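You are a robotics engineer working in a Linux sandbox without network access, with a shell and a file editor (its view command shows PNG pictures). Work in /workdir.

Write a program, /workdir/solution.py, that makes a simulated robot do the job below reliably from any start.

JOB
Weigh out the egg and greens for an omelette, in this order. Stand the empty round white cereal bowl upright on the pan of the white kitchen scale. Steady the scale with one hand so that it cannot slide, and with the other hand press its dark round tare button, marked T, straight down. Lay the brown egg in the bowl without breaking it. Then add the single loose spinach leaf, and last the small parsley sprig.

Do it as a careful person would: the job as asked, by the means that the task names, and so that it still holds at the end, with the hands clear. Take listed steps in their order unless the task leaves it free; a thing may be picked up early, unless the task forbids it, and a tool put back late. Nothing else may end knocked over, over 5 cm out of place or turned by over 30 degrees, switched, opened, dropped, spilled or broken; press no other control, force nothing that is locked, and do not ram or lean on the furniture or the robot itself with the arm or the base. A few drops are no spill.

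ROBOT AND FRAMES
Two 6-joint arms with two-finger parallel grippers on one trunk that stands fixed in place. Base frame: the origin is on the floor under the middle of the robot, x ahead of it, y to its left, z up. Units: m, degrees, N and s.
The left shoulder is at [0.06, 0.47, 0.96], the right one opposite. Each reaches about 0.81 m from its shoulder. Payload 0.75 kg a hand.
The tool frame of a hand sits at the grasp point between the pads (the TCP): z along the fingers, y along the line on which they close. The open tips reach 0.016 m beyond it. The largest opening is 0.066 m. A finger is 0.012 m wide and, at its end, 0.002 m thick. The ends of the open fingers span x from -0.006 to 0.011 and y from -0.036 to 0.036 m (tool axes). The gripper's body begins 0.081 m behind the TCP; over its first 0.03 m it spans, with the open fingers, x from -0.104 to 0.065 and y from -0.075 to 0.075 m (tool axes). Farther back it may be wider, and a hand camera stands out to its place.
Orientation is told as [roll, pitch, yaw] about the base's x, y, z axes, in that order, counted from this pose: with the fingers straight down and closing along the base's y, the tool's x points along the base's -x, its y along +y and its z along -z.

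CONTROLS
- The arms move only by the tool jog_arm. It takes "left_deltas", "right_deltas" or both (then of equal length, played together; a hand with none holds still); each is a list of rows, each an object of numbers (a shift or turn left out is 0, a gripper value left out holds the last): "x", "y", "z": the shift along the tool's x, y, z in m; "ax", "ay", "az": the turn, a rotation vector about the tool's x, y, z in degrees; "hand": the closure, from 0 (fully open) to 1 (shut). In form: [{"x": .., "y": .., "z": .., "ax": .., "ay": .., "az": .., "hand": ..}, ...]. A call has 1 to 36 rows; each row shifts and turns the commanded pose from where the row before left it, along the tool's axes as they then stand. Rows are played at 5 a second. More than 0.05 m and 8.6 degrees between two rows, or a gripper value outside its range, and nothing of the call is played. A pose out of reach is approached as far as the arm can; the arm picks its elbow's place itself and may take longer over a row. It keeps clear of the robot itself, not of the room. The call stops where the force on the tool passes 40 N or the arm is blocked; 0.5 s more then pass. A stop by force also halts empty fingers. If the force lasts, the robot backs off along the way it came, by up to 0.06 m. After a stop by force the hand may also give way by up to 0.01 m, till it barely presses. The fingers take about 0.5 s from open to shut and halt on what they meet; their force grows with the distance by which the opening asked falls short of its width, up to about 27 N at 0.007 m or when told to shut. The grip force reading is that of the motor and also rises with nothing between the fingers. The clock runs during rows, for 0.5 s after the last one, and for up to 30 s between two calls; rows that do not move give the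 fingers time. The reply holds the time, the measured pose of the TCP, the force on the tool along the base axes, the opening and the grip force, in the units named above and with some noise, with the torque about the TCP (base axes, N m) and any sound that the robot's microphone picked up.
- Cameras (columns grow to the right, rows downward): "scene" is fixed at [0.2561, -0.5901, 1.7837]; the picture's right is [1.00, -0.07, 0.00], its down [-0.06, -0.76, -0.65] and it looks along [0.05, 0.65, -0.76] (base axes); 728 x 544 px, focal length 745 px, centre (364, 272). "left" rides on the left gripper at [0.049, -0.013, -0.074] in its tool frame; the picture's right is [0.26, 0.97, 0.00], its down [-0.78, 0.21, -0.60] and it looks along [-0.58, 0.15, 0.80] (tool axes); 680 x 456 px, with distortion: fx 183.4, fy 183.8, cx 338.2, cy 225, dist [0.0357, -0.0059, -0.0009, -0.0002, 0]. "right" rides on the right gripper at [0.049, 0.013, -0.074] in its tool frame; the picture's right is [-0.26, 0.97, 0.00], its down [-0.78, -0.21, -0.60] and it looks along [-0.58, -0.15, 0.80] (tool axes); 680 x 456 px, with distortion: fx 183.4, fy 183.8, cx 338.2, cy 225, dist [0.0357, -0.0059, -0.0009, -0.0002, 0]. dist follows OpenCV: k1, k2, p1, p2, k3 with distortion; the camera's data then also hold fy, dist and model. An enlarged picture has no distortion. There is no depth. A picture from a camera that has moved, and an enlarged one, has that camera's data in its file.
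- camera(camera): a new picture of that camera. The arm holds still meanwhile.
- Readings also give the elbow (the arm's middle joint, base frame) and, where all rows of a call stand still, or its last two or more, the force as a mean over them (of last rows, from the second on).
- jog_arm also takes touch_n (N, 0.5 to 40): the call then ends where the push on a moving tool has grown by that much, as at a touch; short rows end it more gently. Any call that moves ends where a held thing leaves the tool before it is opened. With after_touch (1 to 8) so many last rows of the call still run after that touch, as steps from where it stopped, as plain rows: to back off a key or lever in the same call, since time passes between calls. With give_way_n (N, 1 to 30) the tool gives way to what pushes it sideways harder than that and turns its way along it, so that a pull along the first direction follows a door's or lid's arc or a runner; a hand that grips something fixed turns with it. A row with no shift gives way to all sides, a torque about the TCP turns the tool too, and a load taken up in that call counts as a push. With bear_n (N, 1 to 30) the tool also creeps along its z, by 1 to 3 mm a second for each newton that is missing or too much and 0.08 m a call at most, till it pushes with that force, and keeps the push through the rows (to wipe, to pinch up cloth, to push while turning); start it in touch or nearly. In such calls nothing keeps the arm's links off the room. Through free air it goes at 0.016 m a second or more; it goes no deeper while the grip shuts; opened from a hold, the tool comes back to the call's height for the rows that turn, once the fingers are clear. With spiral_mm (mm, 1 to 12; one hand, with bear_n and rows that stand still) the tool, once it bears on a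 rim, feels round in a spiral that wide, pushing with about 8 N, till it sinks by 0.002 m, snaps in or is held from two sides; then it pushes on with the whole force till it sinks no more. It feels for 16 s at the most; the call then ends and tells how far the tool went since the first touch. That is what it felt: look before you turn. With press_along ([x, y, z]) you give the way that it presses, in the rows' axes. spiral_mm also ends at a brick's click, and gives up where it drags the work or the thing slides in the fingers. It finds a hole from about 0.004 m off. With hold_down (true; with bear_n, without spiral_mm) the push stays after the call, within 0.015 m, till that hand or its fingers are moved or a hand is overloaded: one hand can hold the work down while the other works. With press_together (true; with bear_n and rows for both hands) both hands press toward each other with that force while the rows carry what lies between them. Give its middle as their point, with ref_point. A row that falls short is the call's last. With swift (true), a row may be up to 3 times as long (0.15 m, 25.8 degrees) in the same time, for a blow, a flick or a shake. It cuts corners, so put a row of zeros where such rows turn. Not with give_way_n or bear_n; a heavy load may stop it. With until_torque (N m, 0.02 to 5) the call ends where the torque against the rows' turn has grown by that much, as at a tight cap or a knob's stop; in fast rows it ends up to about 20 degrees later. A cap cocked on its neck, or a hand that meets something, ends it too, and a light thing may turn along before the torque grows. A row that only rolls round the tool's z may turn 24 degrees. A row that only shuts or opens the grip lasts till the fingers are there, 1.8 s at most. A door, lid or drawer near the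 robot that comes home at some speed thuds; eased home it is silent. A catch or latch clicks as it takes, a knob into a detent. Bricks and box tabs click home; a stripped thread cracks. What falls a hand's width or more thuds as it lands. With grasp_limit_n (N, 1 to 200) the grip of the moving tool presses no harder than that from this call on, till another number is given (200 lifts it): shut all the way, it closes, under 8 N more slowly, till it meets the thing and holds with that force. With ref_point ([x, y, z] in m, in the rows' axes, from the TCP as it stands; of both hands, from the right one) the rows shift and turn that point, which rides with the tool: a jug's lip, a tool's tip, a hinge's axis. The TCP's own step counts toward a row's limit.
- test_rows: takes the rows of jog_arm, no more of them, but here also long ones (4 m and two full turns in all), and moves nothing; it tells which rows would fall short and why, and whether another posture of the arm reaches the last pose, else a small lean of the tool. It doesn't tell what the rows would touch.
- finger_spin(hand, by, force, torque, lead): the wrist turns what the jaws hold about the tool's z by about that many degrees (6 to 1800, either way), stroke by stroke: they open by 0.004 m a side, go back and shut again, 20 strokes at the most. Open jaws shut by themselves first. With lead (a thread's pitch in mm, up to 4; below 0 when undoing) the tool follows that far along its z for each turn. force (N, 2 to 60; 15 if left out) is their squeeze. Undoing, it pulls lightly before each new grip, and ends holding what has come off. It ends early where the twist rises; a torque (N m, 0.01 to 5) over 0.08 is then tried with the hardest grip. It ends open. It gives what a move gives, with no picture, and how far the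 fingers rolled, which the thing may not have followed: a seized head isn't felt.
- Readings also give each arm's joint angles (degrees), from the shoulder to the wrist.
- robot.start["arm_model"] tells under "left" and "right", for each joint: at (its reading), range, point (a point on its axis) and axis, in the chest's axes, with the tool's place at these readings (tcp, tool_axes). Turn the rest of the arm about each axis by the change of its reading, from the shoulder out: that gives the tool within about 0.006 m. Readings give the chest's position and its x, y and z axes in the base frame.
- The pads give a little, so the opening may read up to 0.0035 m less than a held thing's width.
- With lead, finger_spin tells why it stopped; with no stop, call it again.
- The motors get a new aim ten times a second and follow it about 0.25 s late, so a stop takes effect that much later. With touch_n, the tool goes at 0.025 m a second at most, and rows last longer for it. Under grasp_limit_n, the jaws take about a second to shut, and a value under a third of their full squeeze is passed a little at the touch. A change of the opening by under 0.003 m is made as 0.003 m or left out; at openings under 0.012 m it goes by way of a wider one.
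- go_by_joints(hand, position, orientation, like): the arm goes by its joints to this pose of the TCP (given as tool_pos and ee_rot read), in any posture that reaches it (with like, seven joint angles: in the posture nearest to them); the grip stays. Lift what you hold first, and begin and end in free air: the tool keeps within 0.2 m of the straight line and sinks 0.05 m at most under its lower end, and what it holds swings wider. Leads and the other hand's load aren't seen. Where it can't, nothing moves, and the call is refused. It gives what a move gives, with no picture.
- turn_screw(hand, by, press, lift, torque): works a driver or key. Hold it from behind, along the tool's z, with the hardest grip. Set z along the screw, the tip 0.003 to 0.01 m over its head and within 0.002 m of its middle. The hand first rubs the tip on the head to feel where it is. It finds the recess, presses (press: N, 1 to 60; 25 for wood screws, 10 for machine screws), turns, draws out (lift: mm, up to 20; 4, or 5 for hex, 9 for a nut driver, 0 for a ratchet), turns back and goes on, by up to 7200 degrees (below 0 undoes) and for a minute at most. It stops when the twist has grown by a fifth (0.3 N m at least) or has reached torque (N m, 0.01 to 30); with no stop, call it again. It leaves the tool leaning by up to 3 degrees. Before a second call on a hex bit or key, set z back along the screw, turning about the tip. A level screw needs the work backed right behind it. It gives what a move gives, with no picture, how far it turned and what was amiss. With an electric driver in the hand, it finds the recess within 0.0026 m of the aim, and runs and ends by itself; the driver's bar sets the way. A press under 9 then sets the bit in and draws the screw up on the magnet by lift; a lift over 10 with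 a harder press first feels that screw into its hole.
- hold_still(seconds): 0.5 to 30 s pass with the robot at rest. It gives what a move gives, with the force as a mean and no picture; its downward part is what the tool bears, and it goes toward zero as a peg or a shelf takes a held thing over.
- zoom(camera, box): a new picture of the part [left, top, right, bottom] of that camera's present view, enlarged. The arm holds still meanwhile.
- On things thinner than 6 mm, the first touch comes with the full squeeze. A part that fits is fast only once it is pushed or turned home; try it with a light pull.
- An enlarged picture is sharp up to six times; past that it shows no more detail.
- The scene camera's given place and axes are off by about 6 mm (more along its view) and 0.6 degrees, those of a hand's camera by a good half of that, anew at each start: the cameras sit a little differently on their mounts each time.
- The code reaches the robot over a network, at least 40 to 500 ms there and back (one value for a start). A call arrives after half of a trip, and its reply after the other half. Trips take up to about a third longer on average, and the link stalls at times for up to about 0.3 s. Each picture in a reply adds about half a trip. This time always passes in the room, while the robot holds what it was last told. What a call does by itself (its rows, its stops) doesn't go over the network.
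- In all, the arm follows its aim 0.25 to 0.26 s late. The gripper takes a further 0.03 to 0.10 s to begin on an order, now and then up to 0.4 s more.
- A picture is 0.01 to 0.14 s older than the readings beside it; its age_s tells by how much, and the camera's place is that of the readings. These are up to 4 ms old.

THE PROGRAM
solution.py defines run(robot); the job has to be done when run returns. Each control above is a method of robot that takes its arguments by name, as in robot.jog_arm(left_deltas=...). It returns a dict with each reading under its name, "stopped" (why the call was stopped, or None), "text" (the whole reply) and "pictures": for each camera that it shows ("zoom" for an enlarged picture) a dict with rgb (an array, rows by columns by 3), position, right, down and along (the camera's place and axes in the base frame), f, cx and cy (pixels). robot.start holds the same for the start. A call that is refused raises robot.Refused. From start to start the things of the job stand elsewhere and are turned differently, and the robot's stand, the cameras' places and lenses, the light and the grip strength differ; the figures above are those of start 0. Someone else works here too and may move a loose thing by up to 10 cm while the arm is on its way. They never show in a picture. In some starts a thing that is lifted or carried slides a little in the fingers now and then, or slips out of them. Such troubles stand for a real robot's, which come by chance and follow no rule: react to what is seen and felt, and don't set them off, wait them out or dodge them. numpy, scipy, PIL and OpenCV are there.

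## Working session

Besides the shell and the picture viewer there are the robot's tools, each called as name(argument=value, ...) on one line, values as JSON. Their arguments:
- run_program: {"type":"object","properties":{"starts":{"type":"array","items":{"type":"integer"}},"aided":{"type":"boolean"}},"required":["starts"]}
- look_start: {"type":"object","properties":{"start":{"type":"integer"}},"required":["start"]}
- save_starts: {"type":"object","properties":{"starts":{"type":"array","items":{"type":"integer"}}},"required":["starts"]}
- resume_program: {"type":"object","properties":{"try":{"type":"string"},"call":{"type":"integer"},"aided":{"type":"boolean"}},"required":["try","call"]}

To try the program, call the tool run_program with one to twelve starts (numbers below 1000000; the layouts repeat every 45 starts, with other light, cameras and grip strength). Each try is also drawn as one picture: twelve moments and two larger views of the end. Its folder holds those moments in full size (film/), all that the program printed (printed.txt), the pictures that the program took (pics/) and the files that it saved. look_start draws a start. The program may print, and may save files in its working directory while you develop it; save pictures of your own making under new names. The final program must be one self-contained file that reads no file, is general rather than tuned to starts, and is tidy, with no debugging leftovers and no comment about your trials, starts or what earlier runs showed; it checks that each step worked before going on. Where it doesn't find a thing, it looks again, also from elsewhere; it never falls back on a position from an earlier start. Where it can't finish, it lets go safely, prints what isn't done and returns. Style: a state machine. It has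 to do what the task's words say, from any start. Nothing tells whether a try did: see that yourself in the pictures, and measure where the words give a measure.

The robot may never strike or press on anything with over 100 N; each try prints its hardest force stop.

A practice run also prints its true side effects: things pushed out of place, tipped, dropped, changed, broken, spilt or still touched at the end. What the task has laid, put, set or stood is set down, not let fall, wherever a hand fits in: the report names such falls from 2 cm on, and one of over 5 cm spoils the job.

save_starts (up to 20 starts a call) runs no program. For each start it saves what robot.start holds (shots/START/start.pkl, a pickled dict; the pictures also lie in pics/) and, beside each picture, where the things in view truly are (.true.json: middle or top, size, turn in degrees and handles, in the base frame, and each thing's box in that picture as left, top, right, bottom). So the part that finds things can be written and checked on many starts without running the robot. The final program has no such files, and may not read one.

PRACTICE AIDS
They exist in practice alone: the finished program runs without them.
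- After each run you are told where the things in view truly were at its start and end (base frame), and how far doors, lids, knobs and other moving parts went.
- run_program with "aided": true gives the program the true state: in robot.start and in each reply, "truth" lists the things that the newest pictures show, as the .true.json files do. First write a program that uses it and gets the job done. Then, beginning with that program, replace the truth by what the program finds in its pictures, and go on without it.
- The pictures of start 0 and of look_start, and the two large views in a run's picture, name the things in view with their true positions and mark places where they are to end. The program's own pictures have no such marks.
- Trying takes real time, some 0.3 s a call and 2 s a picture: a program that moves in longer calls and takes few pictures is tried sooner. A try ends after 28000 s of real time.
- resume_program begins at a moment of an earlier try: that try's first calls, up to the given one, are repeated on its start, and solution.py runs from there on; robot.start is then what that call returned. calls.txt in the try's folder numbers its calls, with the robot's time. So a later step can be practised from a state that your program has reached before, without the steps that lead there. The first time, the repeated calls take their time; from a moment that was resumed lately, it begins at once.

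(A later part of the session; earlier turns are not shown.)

run_program(starts=[76,166,110,101,120,168,131,128,106,93,122,130], aided=true)

```text
start 76: the program ran to its end; ended at 344 s after 224 calls; force stops 0; side effects: none; picture: runs/039_start76/film.png
truly, at the start (base frame, m): cereal bowl middle [0.512, 0.19, 0.934], turned -84.0 degrees; kitchen scale pan top [0.576, -0.121, 0.918], turned 93.0 degrees; kitchen scale middle [0.594, -0.12, 0.909], turned 93.0 degrees; kitchen scale tare button middle [0.677, -0.06, 0.919], slid to -0.0 (shut 0.0, open 0.002); egg middle [0.382, -0.253, 0.919], turned -66.0 degrees; spinach leaf middle [0.512, -0.369, 0.904], turned 134.0 degrees; parsley sprig middle [0.375, -0.017, 0.921], turned 148.0 degrees
truly, at the end (base frame, m): cereal bowl middle [0.557, -0.093, 0.952], turned -119.0 degrees; kitchen scale pan top [0.563, -0.087, 0.918], turned 115.0 degrees; kitchen scale middle [0.579, -0.08, 0.909], turned 115.0 degrees; kitchen scale tare button middle [0.633, 0.007, 0.919], slid to -0.0 (shut 0.0, open 0.002); egg middle [0.57, -0.083, 0.945], turned -57.0 degrees; spinach leaf middle [0.54, -0.092, 0.948], turned -107.0 degrees; parsley sprig middle [0.563, -0.12, 0.966], turned -152.0 degrees
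truly, parts that move: kitchen scale tare button slides from 0 (shut) to 2 (open) mm: -0 at the start, -0 to 2 on the way, -0 at the end; top right island drawer slides from 0 (shut) to 475 (open) mm: 0 at the start, 0 to 0 on the way, 0 at the end; dial turns from 0 (shut) to 355 (open) degrees: 0 at the start, 0 to 0 on the way, 0 at the end; second right island drawer slides from 0 (shut) to 475 (open) mm: 0 at the start, 0 to 0 on the way, 0 at the end; third right island drawer slides from 0 (shut) to 475 (open) mm: 0 at the start, 0 to 0 on the way, 0 at the end
All done.

start 166: the program ran to its end; ended at 387 s after 222 calls; force stops 0; side effects: none; picture: runs/039_start166/film.png
truly, at the start (base frame, m): cereal bowl middle [0.512, 0.19, 0.934], turned -84.0 degrees; kitchen scale pan top [0.576, -0.121, 0.918], turned 93.0 degrees; kitchen scale middle [0.594, -0.12, 0.909], turned 93.0 degrees; kitchen scale tare button middle [0.677, -0.06, 0.919], slid to -0.0 (shut 0.0, open 0.002); egg middle [0.382, -0.253, 0.919], turned -66.0 degrees; spinach leaf middle [0.512, -0.369, 0.904], turned 134.0 degrees; parsley sprig middle [0.375, -0.017, 0.921], turned 148.0 degrees
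truly, at the end (base frame, m): cereal bowl middle [0.557, -0.096, 0.952], turned -95.0 degrees; kitchen scale pan top [0.564, -0.086, 0.918], turned 117.0 degrees; kitchen scale middle [0.58, -0.077, 0.909], turned 117.0 degrees; kitchen scale tare button middle [0.631, 0.011, 0.919], slid to -0.0 (shut 0.0, open 0.002); egg middle [0.565, -0.086, 0.945], turned -60.0 degrees; spinach leaf middle [0.54, -0.109, 0.955], turned -118.0 degrees; parsley sprig middle [0.543, -0.079, 0.979], turned -40.0 degrees
truly, parts that move: kitchen scale tare button slides from 0 (shut) to 2 (open) mm: -0 at the start, -0 to 2 on the way, -0 at the end; top right island drawer slides from 0 (shut) to 475 (open) mm: 0 at the start, 0 to 0 on the way, 0 at the end; dial turns from 0 (shut) to 355 (open) degrees: 0 at the start, 0 to 0 on the way, 0 at the end; second right island drawer slides from 0 (shut) to 475 (open) mm: 0 at the start, 0 to 0 on the way, 0 at the end; third right island drawer slides from 0 (shut) to 475 (open) mm: 0 at the start, 0 to 0 on the way, 0 at the end
All done.

start 110: the program ran to its end; ended at 393 s after 201 calls; force stops 0; side effects: none; picture: runs/039_start110/film.png
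truly, at the start (base frame, m): cereal bowl middle [0.43, 0.1, 0.934], turned -90.0 degrees; kitchen scale pan top [0.474, -0.132, 0.918], turned 94.0 degrees; kitchen scale middle [0.492, -0.131, 0.909], turned 94.0 degrees; kitchen scale tare button middle [0.574, -0.07, 0.919], slid to -0.0 (shut 0.0, open 0.002); egg middle [0.385, -0.334, 0.919], turned 11.0 degrees; spinach leaf middle [0.257, -0.294, 0.904], turned 120.0 degrees; parsley sprig middle [0.279, 0.009, 0.921], turned 166.0 degrees; china garlic spoon middle [0.585, 0.545, 0.916], turned -59.0 degrees; china salt spoon middle [0.635, 0.569, 0.916], turned -57.0 degrees; mushroom slice middle [0.659, 0.636, 0.955], turned -180.0 degrees; mushroom slice middle [0.667, 0.634, 0.962], turned -27.0 degrees; mushroom slice middle [0.654, 0.648, 0.948], turned 162.0 degrees; square dinner plate middle [0.659, 0.353, 0.914], turned -83.0 degrees
truly, at the end (base frame, m): cereal bowl middle [0.463, -0.135, 0.952], turned -130.0 degrees; kitchen scale pan top [0.474, -0.132, 0.918], turned 94.0 degrees; kitchen scale middle [0.492, -0.131, 0.909], turned 94.0 degrees; kitchen scale tare button middle [0.574, -0.07, 0.919], slid to -0.0 (shut 0.0, open 0.002); egg middle [0.472, -0.125, 0.945], turned -41.0 degrees; spinach leaf middle [0.445, -0.142, 0.952], turned 32.0 degrees; parsley sprig middle [0.429, -0.147, 0.99], turned 119.0 degrees; china garlic spoon middle [0.585, 0.545, 0.916], turned -59.0 degrees; china salt spoon middle [0.635, 0.569, 0.916], turned -57.0 degrees; mushroom slice middle [0.659, 0.636, 0.955], turned -180.0 degrees; mushroom slice middle [0.667, 0.634, 0.962], turned -27.0 degrees; mushroom slice middle [0.654, 0.648, 0.948], turned 162.0 degrees; square dinner plate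 middle [0.659, 0.353, 0.914], turned -83.0 degrees; mushroom slice middle [0.658, 0.669, 0.953], turned -144.0 degrees
truly, parts that move: kitchen scale tare button slides from 0 (shut) to 2 (open) mm: -0 at the start, -0 to 1.1 on the way, -0 at the end; dial turns from 0 (shut) to 355 (open) degrees: 0 at the start, 0 to 0 on the way, 0 at the end; top right island drawer slides from 0 (shut) to 475 (open) mm: 0 at the start, 0 to 0 on the way, 0 at the end
While taring the scale: something is in the fingers' way.
All done.

start 101: the program ran to its end; ended at 289 s after 158 calls; force stops 0; side effects: none; picture: runs/039_start101/film.png
truly, at the start (base frame, m): cereal bowl middle [0.48, 0.2, 0.934], turned -90.0 degrees; kitchen scale pan top [0.48, -0.023, 0.918], turned 89.0 degrees; kitchen scale middle [0.498, -0.023, 0.909], turned 89.0 degrees; kitchen scale tare button middle [0.585, 0.03, 0.919], slid to -0.0 (shut 0.0, open 0.002); egg middle [0.517, -0.15, 0.919], turned -132.0 degrees; spinach leaf middle [0.319, -0.173, 0.904], turned -129.0 degrees; parsley sprig middle [0.345, 0.259, 0.921], turned 86.0 degrees
truly, at the end (base frame, m): cereal bowl middle [0.479, -0.04, 0.952], turned -105.0 degrees; kitchen scale pan top [0.48, -0.023, 0.918], turned 89.0 degrees; kitchen scale middle [0.498, -0.023, 0.909], turned 89.0 degrees; kitchen scale tare button middle [0.585, 0.03, 0.919], slid to -0.0 (shut 0.0, open 0.002); egg middle [0.486, -0.028, 0.945], turned -50.0 degrees; spinach leaf middle [0.46, -0.021, 0.95], turned -84.0 degrees; parsley sprig middle [0.468, -0.042, 0.96], turned 78.0 degrees; china garlic spoon middle [0.635, 0.645, 0.916], turned -59.0 degrees
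truly, parts that move: kitchen scale tare button slides from 0 (shut) to 2 (open) mm: -0 at the start, -0 to 1.9 on the way, -0 at the end; top right island drawer slides from 0 (shut) to 475 (open) mm: 0 at the start, 0 to 0 on the way, 0 at the end; dial turns from 0 (shut) to 355 (open) degrees: 0 at the start, 0 to 0 on the way, 0 at the end; second right island drawer slides from 0 (shut) to 475 (open) mm: 0 at the start, 0 to 0 on the way, 0 at the end; third right island drawer slides from 0 (shut) to 475 (open) mm: 0 at the start, 0 to 0 on the way, 0 at the end
All done.

start 120: the program ran to its end; ended at 278 s after 165 calls; force stops 0; side effects: none; picture: runs/039_start120/film.png
truly, at the start (base frame, m): cereal bowl middle [0.419, 0.146, 0.934], turned -167.0 degrees; kitchen scale pan top [0.478, -0.074, 0.918], turned 103.0 degrees; kitchen scale middle [0.496, -0.07, 0.909], turned 103.0 degrees; kitchen scale tare button middle [0.568, 0.003, 0.919], slid to -0.0 (shut 0.0, open 0.002); egg middle [0.358, -0.305, 0.919], turned -107.0 degrees; spinach leaf middle [0.271, -0.278, 0.904], turned 126.0 degrees; parsley sprig middle [0.252, 0.07, 0.92], turned 91.0 degrees; china garlic spoon middle [0.585, 0.545, 0.916], turned -59.0 degrees; china salt spoon middle [0.635, 0.569, 0.916], turned -57.0 degrees; top right island drawer middle [0.477, -0.08, 0.779], slid to 0.0 (shut 0.0, open 0.475); mushroom slice middle [0.659, 0.636, 0.955], turned -180.0 degrees; mushroom slice middle [0.667, 0.634, 0.962], turned -27.0 degrees; mushroom slice middle [0.654, 0.648, 0.948], turned 162.0 degrees
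truly, at the end (base frame, m): cereal bowl middle [0.472, -0.073, 0.952], turned 177.0 degrees; kitchen scale pan top [0.479, -0.074, 0.918], turned 103.0 degrees; kitchen scale middle [0.496, -0.07, 0.909], turned 103.0 degrees; kitchen scale tare button middle [0.568, 0.003, 0.919], slid to -0.0 (shut 0.0, open 0.002); egg middle [0.483, -0.06, 0.945], turned -54.0 degrees; spinach leaf middle [0.481, -0.092, 0.951], turned 81.0 degrees; parsley sprig middle [0.459, -0.061, 0.972], turned -1.0 degrees; china garlic spoon middle [0.585, 0.545, 0.916], turned -59.0 degrees; china salt spoon middle [0.635, 0.569, 0.916], turned -57.0 degrees; mushroom slice middle [0.659, 0.636, 0.955], turned -180.0 degrees; mushroom slice middle [0.667, 0.634, 0.962], turned -27.0 degrees; mushroom slice middle [0.654, 0.648, 0.948], turned 162.0 degrees; square dinner plate middle [0.659, 0.353, 0.914], turned -83.0 degrees; mushroom slice middle [0.658, 0.669, 0.953], turned -144.0 degrees; mushroom slice middle [0.684, 0.629, 0.952], turned -15.0 degrees
truly, parts that move: kitchen scale tare button slides from 0 (shut) to 2 (open) mm: -0 at the start, -0 to 2 on the way, -0 at the end; top right island drawer slides from 0 (shut) to 475 (open) mm: 0 at the start, 0 to 0 on the way, 0 at the end; dial turns from 0 (shut) to 355 (open) degrees: 0 at the start, 0 to 0 on the way, 0 at the end; second right island drawer slides from 0 (shut) to 475 (open) mm: 0 at the start, 0 to 0 on the way, 0 at the end
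All done.

start 168: the program ran to its end; ended at 349 s after 183 calls; force stops 0; side effects: none; picture: runs/039_start168/film.png
truly, at the start (base frame, m): cereal bowl middle [0.439, 0.377, 0.934], turned 23.0 degrees; kitchen scale pan top [0.511, 0.037, 0.918], turned 95.0 degrees; kitchen scale middle [0.529, 0.039, 0.909], turned 95.0 degrees; kitchen scale tare button middle [0.61, 0.101, 0.919], slid to -0.0 (shut 0.0, open 0.002); egg middle [0.466, -0.187, 0.919], turned -53.0 degrees; spinach leaf middle [0.334, -0.215, 0.904], turned -112.0 degrees; parsley sprig middle [0.311, 0.182, 0.921], turned 108.0 degrees
truly, at the end (base frame, m): cereal bowl middle [0.508, 0.035, 0.952], turned -13.0 degrees; kitchen scale pan top [0.511, 0.037, 0.918], turned 95.0 degrees; kitchen scale middle [0.529, 0.039, 0.909], turned 95.0 degrees; kitchen scale tare button middle [0.61, 0.101, 0.919], slid to -0.0 (shut 0.0, open 0.002); egg middle [0.51, 0.016, 0.945], turned 38.0 degrees; spinach leaf middle [0.493, 0.049, 0.944], turned -119.0 degrees; parsley sprig middle [0.514, 0.052, 0.973], turned 124.0 degrees
truly, parts that move: kitchen scale tare button slides from 0 (shut) to 2 (open) mm: -0 at the start, -0 to 2 on the way, -0 at the end; top right island drawer slides from 0 (shut) to 475 (open) mm: 0 at the start, 0 to 0 on the way, 0 at the end; dial turns from 0 (shut) to 355 (open) degrees: 0 at the start, 0 to 0 on the way, 0 at the end; second right island drawer slides from 0 (shut) to 475 (open) mm: 0 at the start, 0 to 0 on the way, 0 at the end
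All done.

start 131: the program ran to its end; ended at 273 s after 162 calls; force stops 0; side effects: none; picture: runs/039_start131/film.png
truly, at the start (base frame, m): cereal bowl middle [0.32, 0.293, 0.934], turned -173.0 degrees; kitchen scale pan top [0.466, 0.016, 0.918], turned 78.0 degrees; kitchen scale middle [0.484, 0.012, 0.909], turned 78.0 degrees; kitchen scale tare button middle [0.58, 0.048, 0.919], slid to -0.0 (shut 0.0, open 0.002); egg middle [0.526, -0.206, 0.919], turned 168.0 degrees; spinach leaf middle [0.271, -0.178, 0.904], turned 117.0 degrees; parsley sprig middle [0.273, 0.038, 0.921], turned -77.0 degrees; top right island drawer middle [0.477, 0.02, 0.779], slid to 0.0 (shut 0.0, open 0.475)
truly, at the end (base frame, m): cereal bowl middle [0.458, 0.006, 0.952], turned 170.0 degrees; kitchen scale pan top [0.466, 0.016, 0.918], turned 78.0 degrees; kitchen scale middle [0.484, 0.012, 0.909], turned 78.0 degrees; kitchen scale tare button middle [0.58, 0.048, 0.919], slid to -0.0 (shut 0.0, open 0.002); egg middle [0.469, 0.021, 0.945], turned 139.0 degrees; spinach leaf middle [0.447, -0.001, 0.951], turned 64.0 degrees; parsley sprig middle [0.463, -0.022, 0.971], turned -36.0 degrees; square dinner plate middle [0.659, 0.453, 0.914], turned -83.0 degrees; china salt spoon middle [0.635, 0.669, 0.916], turned -57.0 degrees
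truly, parts that move: kitchen scale tare button slides from 0 (shut) to 2 (open) mm: -0 at the start, -0 to 2 on the way, -0 at the end; top right island drawer slides from 0 (shut) to 475 (open) mm: 0 at the start, 0 to 0 on the way, 0 at the end; dial turns from 0 (shut) to 355 (open) degrees: 0 at the start, 0 to 0 on the way, 0 at the end; second right island drawer slides from 0 (shut) to 475 (open) mm: 0 at the start, 0 to 0 on the way, 0 at the end
All done.

start 128: the program ran to its end; ended at 248 s after 153 calls; force stops 0; side effects: none; picture: runs/039_start128/film.png
truly, at the start (base frame, m): cereal bowl middle [0.474, 0.174, 0.934], turned 176.0 degrees; kitchen scale pan top [0.383, -0.102, 0.918], turned 180.0 degrees; kitchen scale middle [0.383, -0.084, 0.909], turned 180.0 degrees; kitchen scale tare button middle [0.328, 0.002, 0.919], slid to -0.0 (shut 0.0, open 0.002); egg middle [0.496, -0.305, 0.919], turned 132.0 degrees; spinach leaf middle [0.368, -0.314, 0.904], turned -82.0 degrees; parsley sprig middle [0.337, 0.107, 0.921], turned -74.0 degrees
truly, at the end (base frame, m): cereal bowl middle [0.387, -0.104, 0.952], turned 150.0 degrees; kitchen scale pan top [0.383, -0.102, 0.918], turned -180.0 degrees; kitchen scale middle [0.383, -0.084, 0.909], turned -180.0 degrees; kitchen scale tare button middle [0.328, 0.002, 0.919], slid to -0.0 (shut 0.0, open 0.002); egg middle [0.4, -0.094, 0.945], turned 143.0 degrees; spinach leaf middle [0.38, -0.118, 0.954], turned -101.0 degrees; parsley sprig middle [0.37, -0.096, 0.966], turned 48.0 degrees
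truly, parts that move: kitchen scale tare button slides from 0 (shut) to 2 (open) mm: -0 at the start, -0 to 2 on the way, -0 at the end; top right island drawer slides from 0 (shut) to 475 (open) mm: 0 at the start, 0 to 0 on the way, 0 at the end; second right island drawer slides from 0 (shut) to 475 (open) mm: 0 at the start, 0 to 0 on the way, 0 at the end
All done.

start 106: the program ran to its end; ended at 356 s after 225 calls; force stops 0; side effects: none; picture: runs/039_start106/film.png
truly, at the start (base frame, m): cereal bowl middle [0.478, 0.307, 0.934], turned 89.0 degrees; kitchen scale pan top [0.502, 0.057, 0.918], turned 162.0 degrees; kitchen scale middle [0.508, 0.074, 0.909], turned 162.0 degrees; kitchen scale tare button middle [0.482, 0.173, 0.919], slid to -0.0 (shut 0.0, open 0.002); egg middle [0.542, -0.167, 0.919], turned 112.0 degrees; spinach leaf middle [0.331, -0.203, 0.904], turned -81.0 degrees; parsley sprig middle [0.318, 0.173, 0.921], turned 75.0 degrees
truly, at the end (base frame, m): cereal bowl middle [0.509, 0.048, 0.952], turned 65.0 degrees; kitchen scale pan top [0.503, 0.057, 0.918], turned 162.0 degrees; kitchen scale middle [0.508, 0.074, 0.909], turned 162.0 degrees; kitchen scale tare button middle [0.482, 0.173, 0.919], slid to -0.0 (shut 0.0, open 0.002); egg middle [0.52, 0.037, 0.945], turned 53.0 degrees; spinach leaf middle [0.487, 0.061, 0.955], turned -37.0 degrees; parsley sprig middle [0.524, 0.058, 0.978], turned 179.0 degrees
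truly, parts that move: kitchen scale tare button slides from 0 (shut) to 2 (open) mm: -0 at the start, -0 to 2 on the way, -0 at the end; top right island drawer slides from 0 (shut) to 475 (open) mm: 0 at the start, 0 to 0 on the way, 0 at the end; dial turns from 0 (shut) to 355 (open) degrees: 0 at the start, 0 to 0 on the way, 0 at the end; second right island drawer slides from 0 (shut) to 475 (open) mm: 0 at the start, 0 to 0 on the way, 0 at the end
All done.

start 93: the program ran to its end; ended at 247 s after 156 calls; force stops 0; side effects: none; picture: runs/039_start93/film.png
truly, at the start (base frame, m): cereal bowl middle [0.361, 0.276, 0.934], turned -88.0 degrees; kitchen scale pan top [0.465, 0.014, 0.918], turned 1.0 degrees; kitchen scale middle [0.465, -0.004, 0.909], turned 1.0 degrees; kitchen scale tare button middle [0.522, -0.089, 0.919], slid to -0.0 (shut 0.0, open 0.002); egg middle [0.518, -0.227, 0.919], turned -180.0 degrees; spinach leaf middle [0.257, -0.143, 0.904], turned 112.0 degrees; parsley sprig middle [0.292, 0.057, 0.921], turned 114.0 degrees; top right island drawer middle [0.477, 0.02, 0.779], slid to 0.0 (shut 0.0, open 0.475)
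truly, at the end (base frame, m): cereal bowl middle [0.462, 0.012, 0.952], turned -103.0 degrees; kitchen scale pan top [0.465, 0.014, 0.918], turned 1.0 degrees; kitchen scale middle [0.465, -0.004, 0.909], turned 1.0 degrees; kitchen scale tare button middle [0.522, -0.089, 0.919], slid to -0.0 (shut 0.0, open 0.002); egg middle [0.473, 0.026, 0.945], turned 138.0 degrees; spinach leaf middle [0.438, 0.021, 0.948], turned 127.0 degrees; parsley sprig middle [0.439, -0.003, 0.969], turned -178.0 degrees; square dinner plate middle [0.659, 0.453, 0.914], turned -83.0 degrees
truly, parts that move: kitchen scale tare button slides from 0 (shut) to 2 (open) mm: -0 at the start, -0 to 2 on the way, -0 at the end; top right island drawer slides from 0 (shut) to 475 (open) mm: 0 at the start, 0 to 0 on the way, 0 at the end; dial turns from 0 (shut) to 355 (open) degrees: 0 at the start, 0 to 0 on the way, 0 at the end; second right island drawer slides from 0 (shut) to 475 (open) mm: 0 at the start, 0 to 0 on the way, 0 at the end
All done.

start 122: the program ran to its end; ended at 266 s after 178 calls; force stops 0; side effects: none; picture: runs/039_start122/film.png
truly, at the start (base frame, m): cereal bowl middle [0.337, 0.166, 0.934], turned 162.0 degrees; kitchen scale pan top [0.48, -0.134, 0.918], turned -175.0 degrees; kitchen scale middle [0.478, -0.116, 0.909], turned -175.0 degrees; kitchen scale tare button middle [0.416, -0.035, 0.919], slid to -0.0 (shut 0.0, open 0.002); egg middle [0.391, -0.247, 0.919], turned -79.0 degrees; spinach leaf middle [0.286, -0.285, 0.904], turned 107.0 degrees; parsley sprig middle [0.266, -0.048, 0.921], turned 105.0 degrees; china garlic spoon middle [0.585, 0.545, 0.916], turned -59.0 degrees; china salt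 spoon middle [0.636, 0.569, 0.916], turned -57.0 degrees; top right island drawer middle [0.477, -0.08, 0.779], slid to 0.0 (shut 0.0, open 0.475); mushroom slice middle [0.659, 0.636, 0.955], turned -180.0 degrees; mushroom slice middle [0.667, 0.634, 0.962], turned -27.0 degrees; mushroom slice middle [0.654, 0.648, 0.948], turned 162.0 degrees; square dinner plate middle [0.659, 0.352, 0.914], turned -83.0 degrees
truly, at the end (base frame, m): cereal bowl middle [0.484, -0.135, 0.952], turned 128.0 degrees; kitchen scale pan top [0.48, -0.134, 0.918], turned -175.0 degrees; kitchen scale middle [0.478, -0.116, 0.909], turned -175.0 degrees; kitchen scale tare button middle [0.416, -0.035, 0.919], slid to -0.0 (shut 0.0, open 0.002); egg middle [0.491, -0.129, 0.945], turned -58.0 degrees; spinach leaf middle [0.477, -0.157, 0.944], turned -15.0 degrees; parsley sprig middle [0.456, -0.145, 0.978], turned -102.0 degrees; china garlic spoon middle [0.585, 0.545, 0.916], turned -59.0 degrees; china salt spoon middle [0.636, 0.569, 0.916], turned -57.0 degrees; mushroom slice middle [0.659, 0.636, 0.955], turned -180.0 degrees; mushroom slice middle [0.667, 0.634, 0.962], turned -27.0 degrees; mushroom slice middle [0.654, 0.648, 0.948], turned 162.0 degrees; square dinner plate middle [0.659, 0.352, 0.914], turned -83.0 degrees; mushroom slice middle [0.658, 0.669, 0.953], turned -144.0 degrees; mushroom slice middle [0.684, 0.629, 0.952], turned -15.0 degrees; mushroom slice middle [0.666, 0.674, 0.959], turned 174.0 degrees
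truly, parts that move: kitchen scale tare button slides from 0 (shut) to 2 (open) mm: -0 at the start, -0 to 2 on the way, -0 at the end; top right island drawer slides from 0 (shut) to 475 (open) mm: 0 at the start, 0 to 0 on the way, 0 at the end; dial turns from 0 (shut) to 355 (open) degrees: 0 at the start, 0 to 0 on the way, 0 at the end; second right island drawer slides from 0 (shut) to 475 (open) mm: 0 at the start, 0 to 0 on the way, 0 at the end; third right island drawer slides from 0 (shut) to 475 (open) mm: 0 at the start, 0 to 0 on the way, 0 at the end
All done.

start 130: the program ran to its end; ended at 360 s after 238 calls; force stops 0; side effects: parsley sprig on the floor; picture: runs/039_start130/film.png
truly, at the start (base frame, m): cereal bowl middle [0.43, 0.2, 0.934], turned -90.0 degrees; kitchen scale pan top [0.457, -0.043, 0.918], turned 177.0 degrees; kitchen scale middle [0.458, -0.025, 0.909], turned 177.0 degrees; kitchen scale tare button middle [0.407, 0.064, 0.919], slid to -0.0 (shut 0.0, open 0.002); egg middle [0.439, -0.176, 0.919], turned -174.0 degrees; spinach leaf middle [0.312, -0.194, 0.904], turned -143.0 degrees; parsley sprig middle [0.269, 0.106, 0.921], turned 66.0 degrees; top right island drawer middle [0.477, 0.02, 0.779], slid to 0.0 (shut 0.0, open 0.475)
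truly, at the end (base frame, m): cereal bowl middle [0.467, -0.053, 0.952], turned -103.0 degrees; kitchen scale pan top [0.457, -0.043, 0.918], turned 177.0 degrees; kitchen scale middle [0.458, -0.025, 0.909], turned 177.0 degrees; kitchen scale tare button middle [0.407, 0.064, 0.919], slid to -0.0 (shut 0.0, open 0.002); egg middle [0.48, -0.039, 0.945], turned 144.0 degrees; spinach leaf middle [0.455, -0.059, 0.951], turned -125.0 degrees; parsley sprig middle [0.05, -0.518, 0.023], turned -157.0 degrees; china garlic spoon middle [0.585, 0.645, 0.916], turned -59.0 degrees; square dinner plate middle [0.659, 0.452, 0.914], turned -83.0 degrees; china salt spoon middle [0.636, 0.669, 0.916], turned -57.0 degrees
truly, parts that move: kitchen scale tare button slides from 0 (shut) to 2 (open) mm: -0 at the start, -0 to 2 on the way, -0 at the end; top right island drawer slides from 0 (shut) to 475 (open) mm: 0 at the start, 0 to 0 on the way, 0 at the end; dial turns from 0 (shut) to 355 (open) degrees: 0 at the start, 0 to 0 on the way, 0 at the end
While standing the bowl on the scale: it slid in the fingers and was set back.
While adding the parsley sprig: the right arm was stopped in row 14 (right hand): the held thing left the tool.
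While adding the parsley sprig: it is not in sight.
While adding the parsley sprig: it is not in sight.
While adding the parsley sprig: it is not in sight.
While adding the parsley sprig: it is not in sight.
Not done: adding the parsley sprig.
```

```bash
cd /workdir && grep -n "=====" runs/039_start130/log.txt | tail -32; awk '/===== LOOK parsley/{f=1} f' runs/039_start130/log.txt | grep -v "miss \[" | head -90 | cut -c1-260
```

```text
95:===== PICK cereal bowl
120:===== PLACE cereal bowl
141:===== LOOK cereal bowl
149:===== NEXT cereal bowl
150:===== TARE cereal bowl
198:===== NEXT cereal bowl
199:===== LOOK egg
208:===== PICK egg
248:===== PLACE egg
268:===== LOOK egg
275:===== NEXT egg
276:===== LOOK spinach leaf
282:===== PICK spinach leaf
310:===== PLACE spinach leaf
326:===== LOOK spinach leaf
334:===== NEXT spinach leaf
335:===== LOOK parsley sprig
343:===== PICK parsley sprig
387:===== PLACE parsley sprig
391:===== RECOVER parsley sprig
396:===== NEXT parsley sprig
397:===== LOOK parsley sprig
443:===== RECOVER parsley sprig
444:===== NEXT parsley sprig
445:===== LOOK parsley sprig
491:===== RECOVER parsley sprig
492:===== NEXT parsley sprig
493:===== LOOK parsley sprig
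539:===== RECOVER parsley sprig
540:===== NEXT parsley sprig
541:===== LOOK parsley sprig
587:===== LEAVE parsley sprig
===== LOOK parsley sprig
  jog right 214.4000 17 [ 0.3086 -0.4883  1.1544] L 0.470 F 14 7.9000 o 0.0659   | [0.269, 0.106, 0.921] tilt 21
  jog left 218.6000 18 [0.272  0.0485 1.048 ] L 0.557 F 19 -6.6000 o 0.0659   | [0.269, 0.106, 0.921] tilt 21
  look left v031
scale (Scale(xy=array([ 0.4554, -0.0342]), angle=np.float64(1.5325447264907113)), np.float32(0.077380955))
food parsley sprig (array([0.2594, 0.0717]), 147, np.float64(0.072), np.float64(0.034), False, 0.9)
===== PICK parsley sprig
grasp right cost 6.6 lean 17 L 0.555 roll -75 at [0.2576 0.0721 0.9225] open 0.058 0.03565021717899895
  jog left 224.5000 18 [0.317  0.4611 1.1401] L 0.466 F 14 7.4000 o 0.0659   | [0.269, 0.106, 0.921] tilt 21
  jog right 230.1000 25 [0.2546 0.0714 0.9789] L 0.568 F 23 -5.0000 o 0.0659   | [0.269, 0.106, 0.921] tilt 21
  look right v032
food parsley sprig (array([0.2583, 0.0687]), 147, np.float64(0.077), np.float64(0.034), False, 0.9)
grasp right cost 0.8 lean 17 L 0.552 roll -75 at [0.2562 0.0688 0.9225] open 0.057 0.03456200839882182
  jog right 231.3000 2 [0.2553 0.0706 0.9903] L 0.566 F 29 4.0000 o 0.0659   | [0.269, 0.106, 0.921] tilt 21
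  look right v033
food parsley sprig (array([0.2583, 0.0691]), 146, np.float64(0.076), np.float64(0.035), False, 0.9)
grasp right cost 0.8 lean 17 L 0.551 roll -74 at [0.2558 0.0689 0.9225] open 0.056 0.034271754923211814
  jog right 232.6000 2 [0.2564 0.0682 0.9997] L 0.564 F 28 4.8000 o 0.0659   | [0.269, 0.106, 0.921] tilt 21
  look right v034
food parsley sprig (array([0.2589, 0.0682]), 147, np.float64(0.076), np.float64(0.035), False, 0.9)
grasp right cost 0.8 lean 17 L 0.552 roll -75 at [0.2571 0.0687 0.9225] open 0.056 0.034151277110176424
  jog right 233.8000 2 [0.2565 0.069  1.006 ] L 0.566 F 19 -5.0000 o 0.0659   | [0.269, 0.106, 0.921] tilt 21
  look right v035
food parsley sprig (array([0.2588, 0.0685]), 147, np.float64(0.076), np.float64(0.035), False, 0.9)
grasp right cost 0.8 lean 17 L 0.551 roll -75 at [0.2566 0.0686 0.9225] open 0.056 0.03367282269041305
  jog right 235.5000 4 [0.2567 0.0684 0.9649] L 0.564 F 5 1.2000 o 0.0541   | [0.269, 0.106, 0.921] tilt 21
  look right v036
food parsley sprig (array([0.258 , 0.0685]), 147, np.float64(0.077), np.float64(0.034), False, 0.9)
still there [-0.828   0.0001  0.    ]
  jog right 236.9000 3 [0.257  0.0694 0.9545] L 0.564 F 24 -4.6000 o 0.0541   | [0.269, 0.106, 0.921] tilt 21
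  jog right 238.0000 3 [0.2564 0.07   0.9439] L 0.565 F 25 -4.4000 o 0.0541   | [0.269, 0.106, 0.921] tilt 21
  jog right 239.2000 3 [0.2573 0.0704 0.9343] L 0.565 F 4 4.0000 o 0.0541   | [0.269, 0.106, 0.921] tilt 21
  jog right 240.4000 3 [0.2568 0.0676 0.924 ] L 0.564 F 15 9.5000 o 0.0541   | [0.269, 0.106, 0.921] tilt 21
at grasp [ 0.1544 -1.0178  1.5221]
  jog right 243.8000 2 [0.2562 0.0661 0.9223] L 0.564 F 17 12.9000 o 0.0309   | [0.269, 0.103, 0.921] tilt 21
  jog right 244.6000 1 [0.2562 0.0661 0.9223] L 0.564 F 16 11.8000 o 0.0309   | [0.269, 0.103, 0.921] tilt 21
  jog right 246.4000 6 [0.2572 0.0665 0.9502] L 0.564 F 16 -4.0000 o 0.0307   | [0.27, 0.104, 0.95] tilt 23
  jog right 247.3000 2 [0.2571 0.0666 0.9597] L 0.564 F 26 1.8000 o 0.0306   | [0.27, 0.104, 0.96] tilt 24
===== PLACE parsley sprig
goal right cost 6.7 lean 12 L 0.550 roll 0 at [ 0.4456 -0.0793  0.9773] open 0.041 1361
  jog right 252.2000 22 [ 0.3798 -0.0216  1.0352] L 0.562 F 2 -0.9000 o 0.0000 thud, thud STOP stopped in row 14 (right hand): the held thing left the tool; the commanded pose is now the measured one | [0.09, -0.537, 0.045] tilt 115 MOVED parsley sprig [0.27, 
SETBACK the right arm was stopped in row 14 (right hand): the held thing left the tool
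===== RECOVER parsley sprig
  jog right 253.4000 3 [ 0.3776 -0.0245  1.0542] L 0.561 F 27 7.6000 o 0.0000   | [0.05, -0.518, 0.023] tilt 162 MOVED parsley sprig [0.09, -0.537, 0.045]->[0.05, -0.518, 0.023]
  jog right 254.1000 1 [ 0.3775 -0.0246  1.0543] L 0.561 F 22 4.6000 o 0.0000   | [0.05, -0.518, 0.023] tilt 162
  jog right 255.3000 2 [ 0.3778 -0.0249  1.0545] L 0.561 F 13 -0.1000 o 0.0200   | [0.05, -0.518, 0.023] tilt 162
===== NEXT parsley sprig
===== LOOK parsley sprig
  jog right 256.9000 5 [ 0.3664 -0.0444  1.0706] L 0.563 F 7 -5.7000 o 0.0658   | [0.05, -0.518, 0.023] tilt 162
  look right v037
scale (Scale(xy=array([ 0.4552, -0.0388]), angle=np.float64(1.529511949602688)), np.float32(0.67130375))
bowl [(np.float64(0.7975015827253753), array([ 0.4652, -0.0664,  0.918 ]))]
food parsley sprig None
  jog right 259.1000 6 [ 0.3298 -0.0928  1.1693] L 0.568 F 9 -8.7000 o 0.0658   | [0.05, -0.518, 0.023] tilt 162
  look right v038
scale (Scale(xy=array([ 0.4552, -0.0386]), angle=np.float64(1.5300811946495736)), np.float32(0.7083333))
bowl [(np.float64(0.8784584045410156), array([ 0.4642, -0.0651,  0.918 ]))]
food parsley sprig None
  jog right 263.5000 17 [ 0.3112 -0.4879  1.1485] L 0.468 F 14 7.5000 o 0.0658   | [0.05, -0.518, 0.023] tilt 162
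  look scene v039
scale (Scale(xy=array([ 0.4557, -0.0385]), angle=np.float64(1.5347438383056158)), np.float32(0.7517302))
bowl [(np.float64(0.8368914286295573), array([ 0.4647, -0.0654,  0.918 ]))]
food parsley sprig None
  jog left 267.8000 16 [0.3629 0.0942 1.1693] L 0.570 F 22 -12.5000 o 0.0659   | [0.05, -0.518, 0.023] tilt 162
  look left v040
scale (Scale(xy=array([ 0.4573, -0.0391]), angle=np.float64(1.5307258668532135)), np.float32(0.7705414))
bowl [(np.float64(0.906363633962778), array([ 0.4667, -0.0671,  0.918 ]))]
food parsley sprig None
  jog left 270.4000 8 [0.3885 0.278  1.1913] L 0.554 F 21 12.5000 o 0.0659   | [0.05, -0.518, 0.023] tilt 162
  look left v041
scale (Scale(xy=array([ 0.4631, -0.034 ]), angle=np.float64(1.5368500750808063)), np.float32(0.5483471))
bowl [(np.float64(0.4205656324114118), array([ 0.4725, -0.0598,  0.918 ]))]
food parsley sprig None
  jog left 273.2000 9 [0.3197 0.4623 1.1464] L 0.469 F 15 9.3000 o 0.0659   | [0.05, -0.518, 0.023] tilt 162
  jog right 276.9000 16 [ 0.3583 -0.1039  1.1602] L 0.554 F 19 -10.0000 o 0.0658   | [0.05, -0.518, 0.023] tilt 162
  look right v042
scale (Scale(xy=array([ 0.455 , -0.0382]), angle=np.float64(1.530316135771557)), np.float32(0.6469817))
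bowl [(np.float64(0.8317118326822917), array([ 0.464 , -0.0653,  0.918 ]))]
food parsley sprig None
  jog right 279.5000 8 [ 0.3865 -0.2804  1.194 ] L 0.554 F 5 -4.2000 o 0.0658   | [0.05, -0.518, 0.023] tilt 162
  look right v043
scale (Scale(xy=array([ 0.4512, -0.0398]), angle=np.float64(1.5297049647634102)), np.float32(0.48070163))
bowl [(np.float64(0.6322857992989677), array([ 0.4576, -0.0694,  0.918 ]))]
food parsley sprig None
SETBACK it is not in sight
===== RECOVER parsley sprig
===== NEXT parsley sprig
===== LOOK parsley sprig
  jog right 282.6000 11 [ 0.3685 -0.0449  1.0745] L 0.566 F 24 -9.1000 o 0.0658   | [0.05, -0.518, 0.023] tilt 162
  look right v044
```

View /workdir/runs/039_start130/film.png

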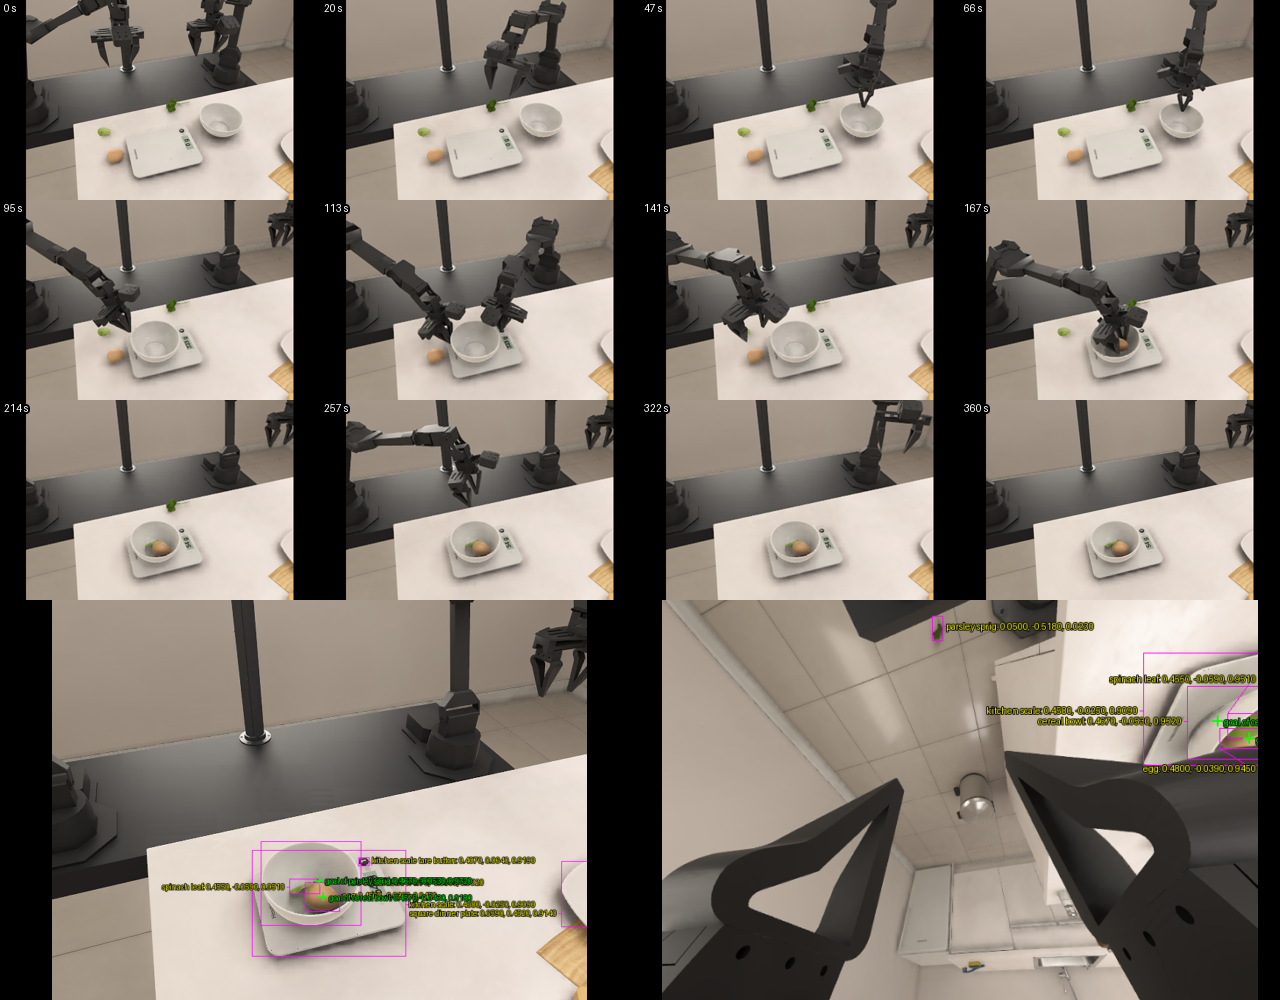

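```bash
cd /workdir && cat dev/slips.py; python3 dev/slips.py 2>&1 | tail -40 | cut -c1-250; grep -h "stopped in row" -A0 runs/039_start130/log.txt | cut -c1-400
```

```text
import sys, glob, re
n = 0
for pat in sys.argv[1:]:
    for d in sorted(glob.glob(f"runs/{pat}_start*")):
        try: lines = open(d + "/log.txt").read().split("\n")
        except Exception: continue
        n += 1
        thing = None; t0 = None; k0 = 0
        for k, l in enumerate(lines):
            if l.startswith("====="): thing = l[6:]
            if l.startswith("at grasp"): k0 = k
            if l.startswith("SETBACK") and ("left the tool" in l or "slipped" in l or "get hold" in l):
                js = [x for x in lines[k0:k] if x.startswith("  jog")]
                print(d[5:], thing, "|", l[8:70], "|", " ".join("%s:z%s:o%.1f" % (x.split()[2][:-3], re.search(r"\[.*? ([\d.]+) *\]", x).group(1)[:5], 1000 * float(re.search(r" o ([\d.]+)", x).group(1))) for x in js[-5:]))
print(n)
0
  jog right 252.2000 22 [ 0.3798 -0.0216  1.0352] L 0.562 F 2 -0.9000 o 0.0000 thud, thud STOP stopped in row 14 (right hand): the held thing left the tool; the commanded pose is now the measured one | [0.09, -0.537, 0.045] tilt 115 MOVED parsley sprig [0.27, 0.104, 0.96]->[0.09, -0.537, 0.045]
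SETBACK the right arm was stopped in row 14 (right hand): the held thing left the tool
```

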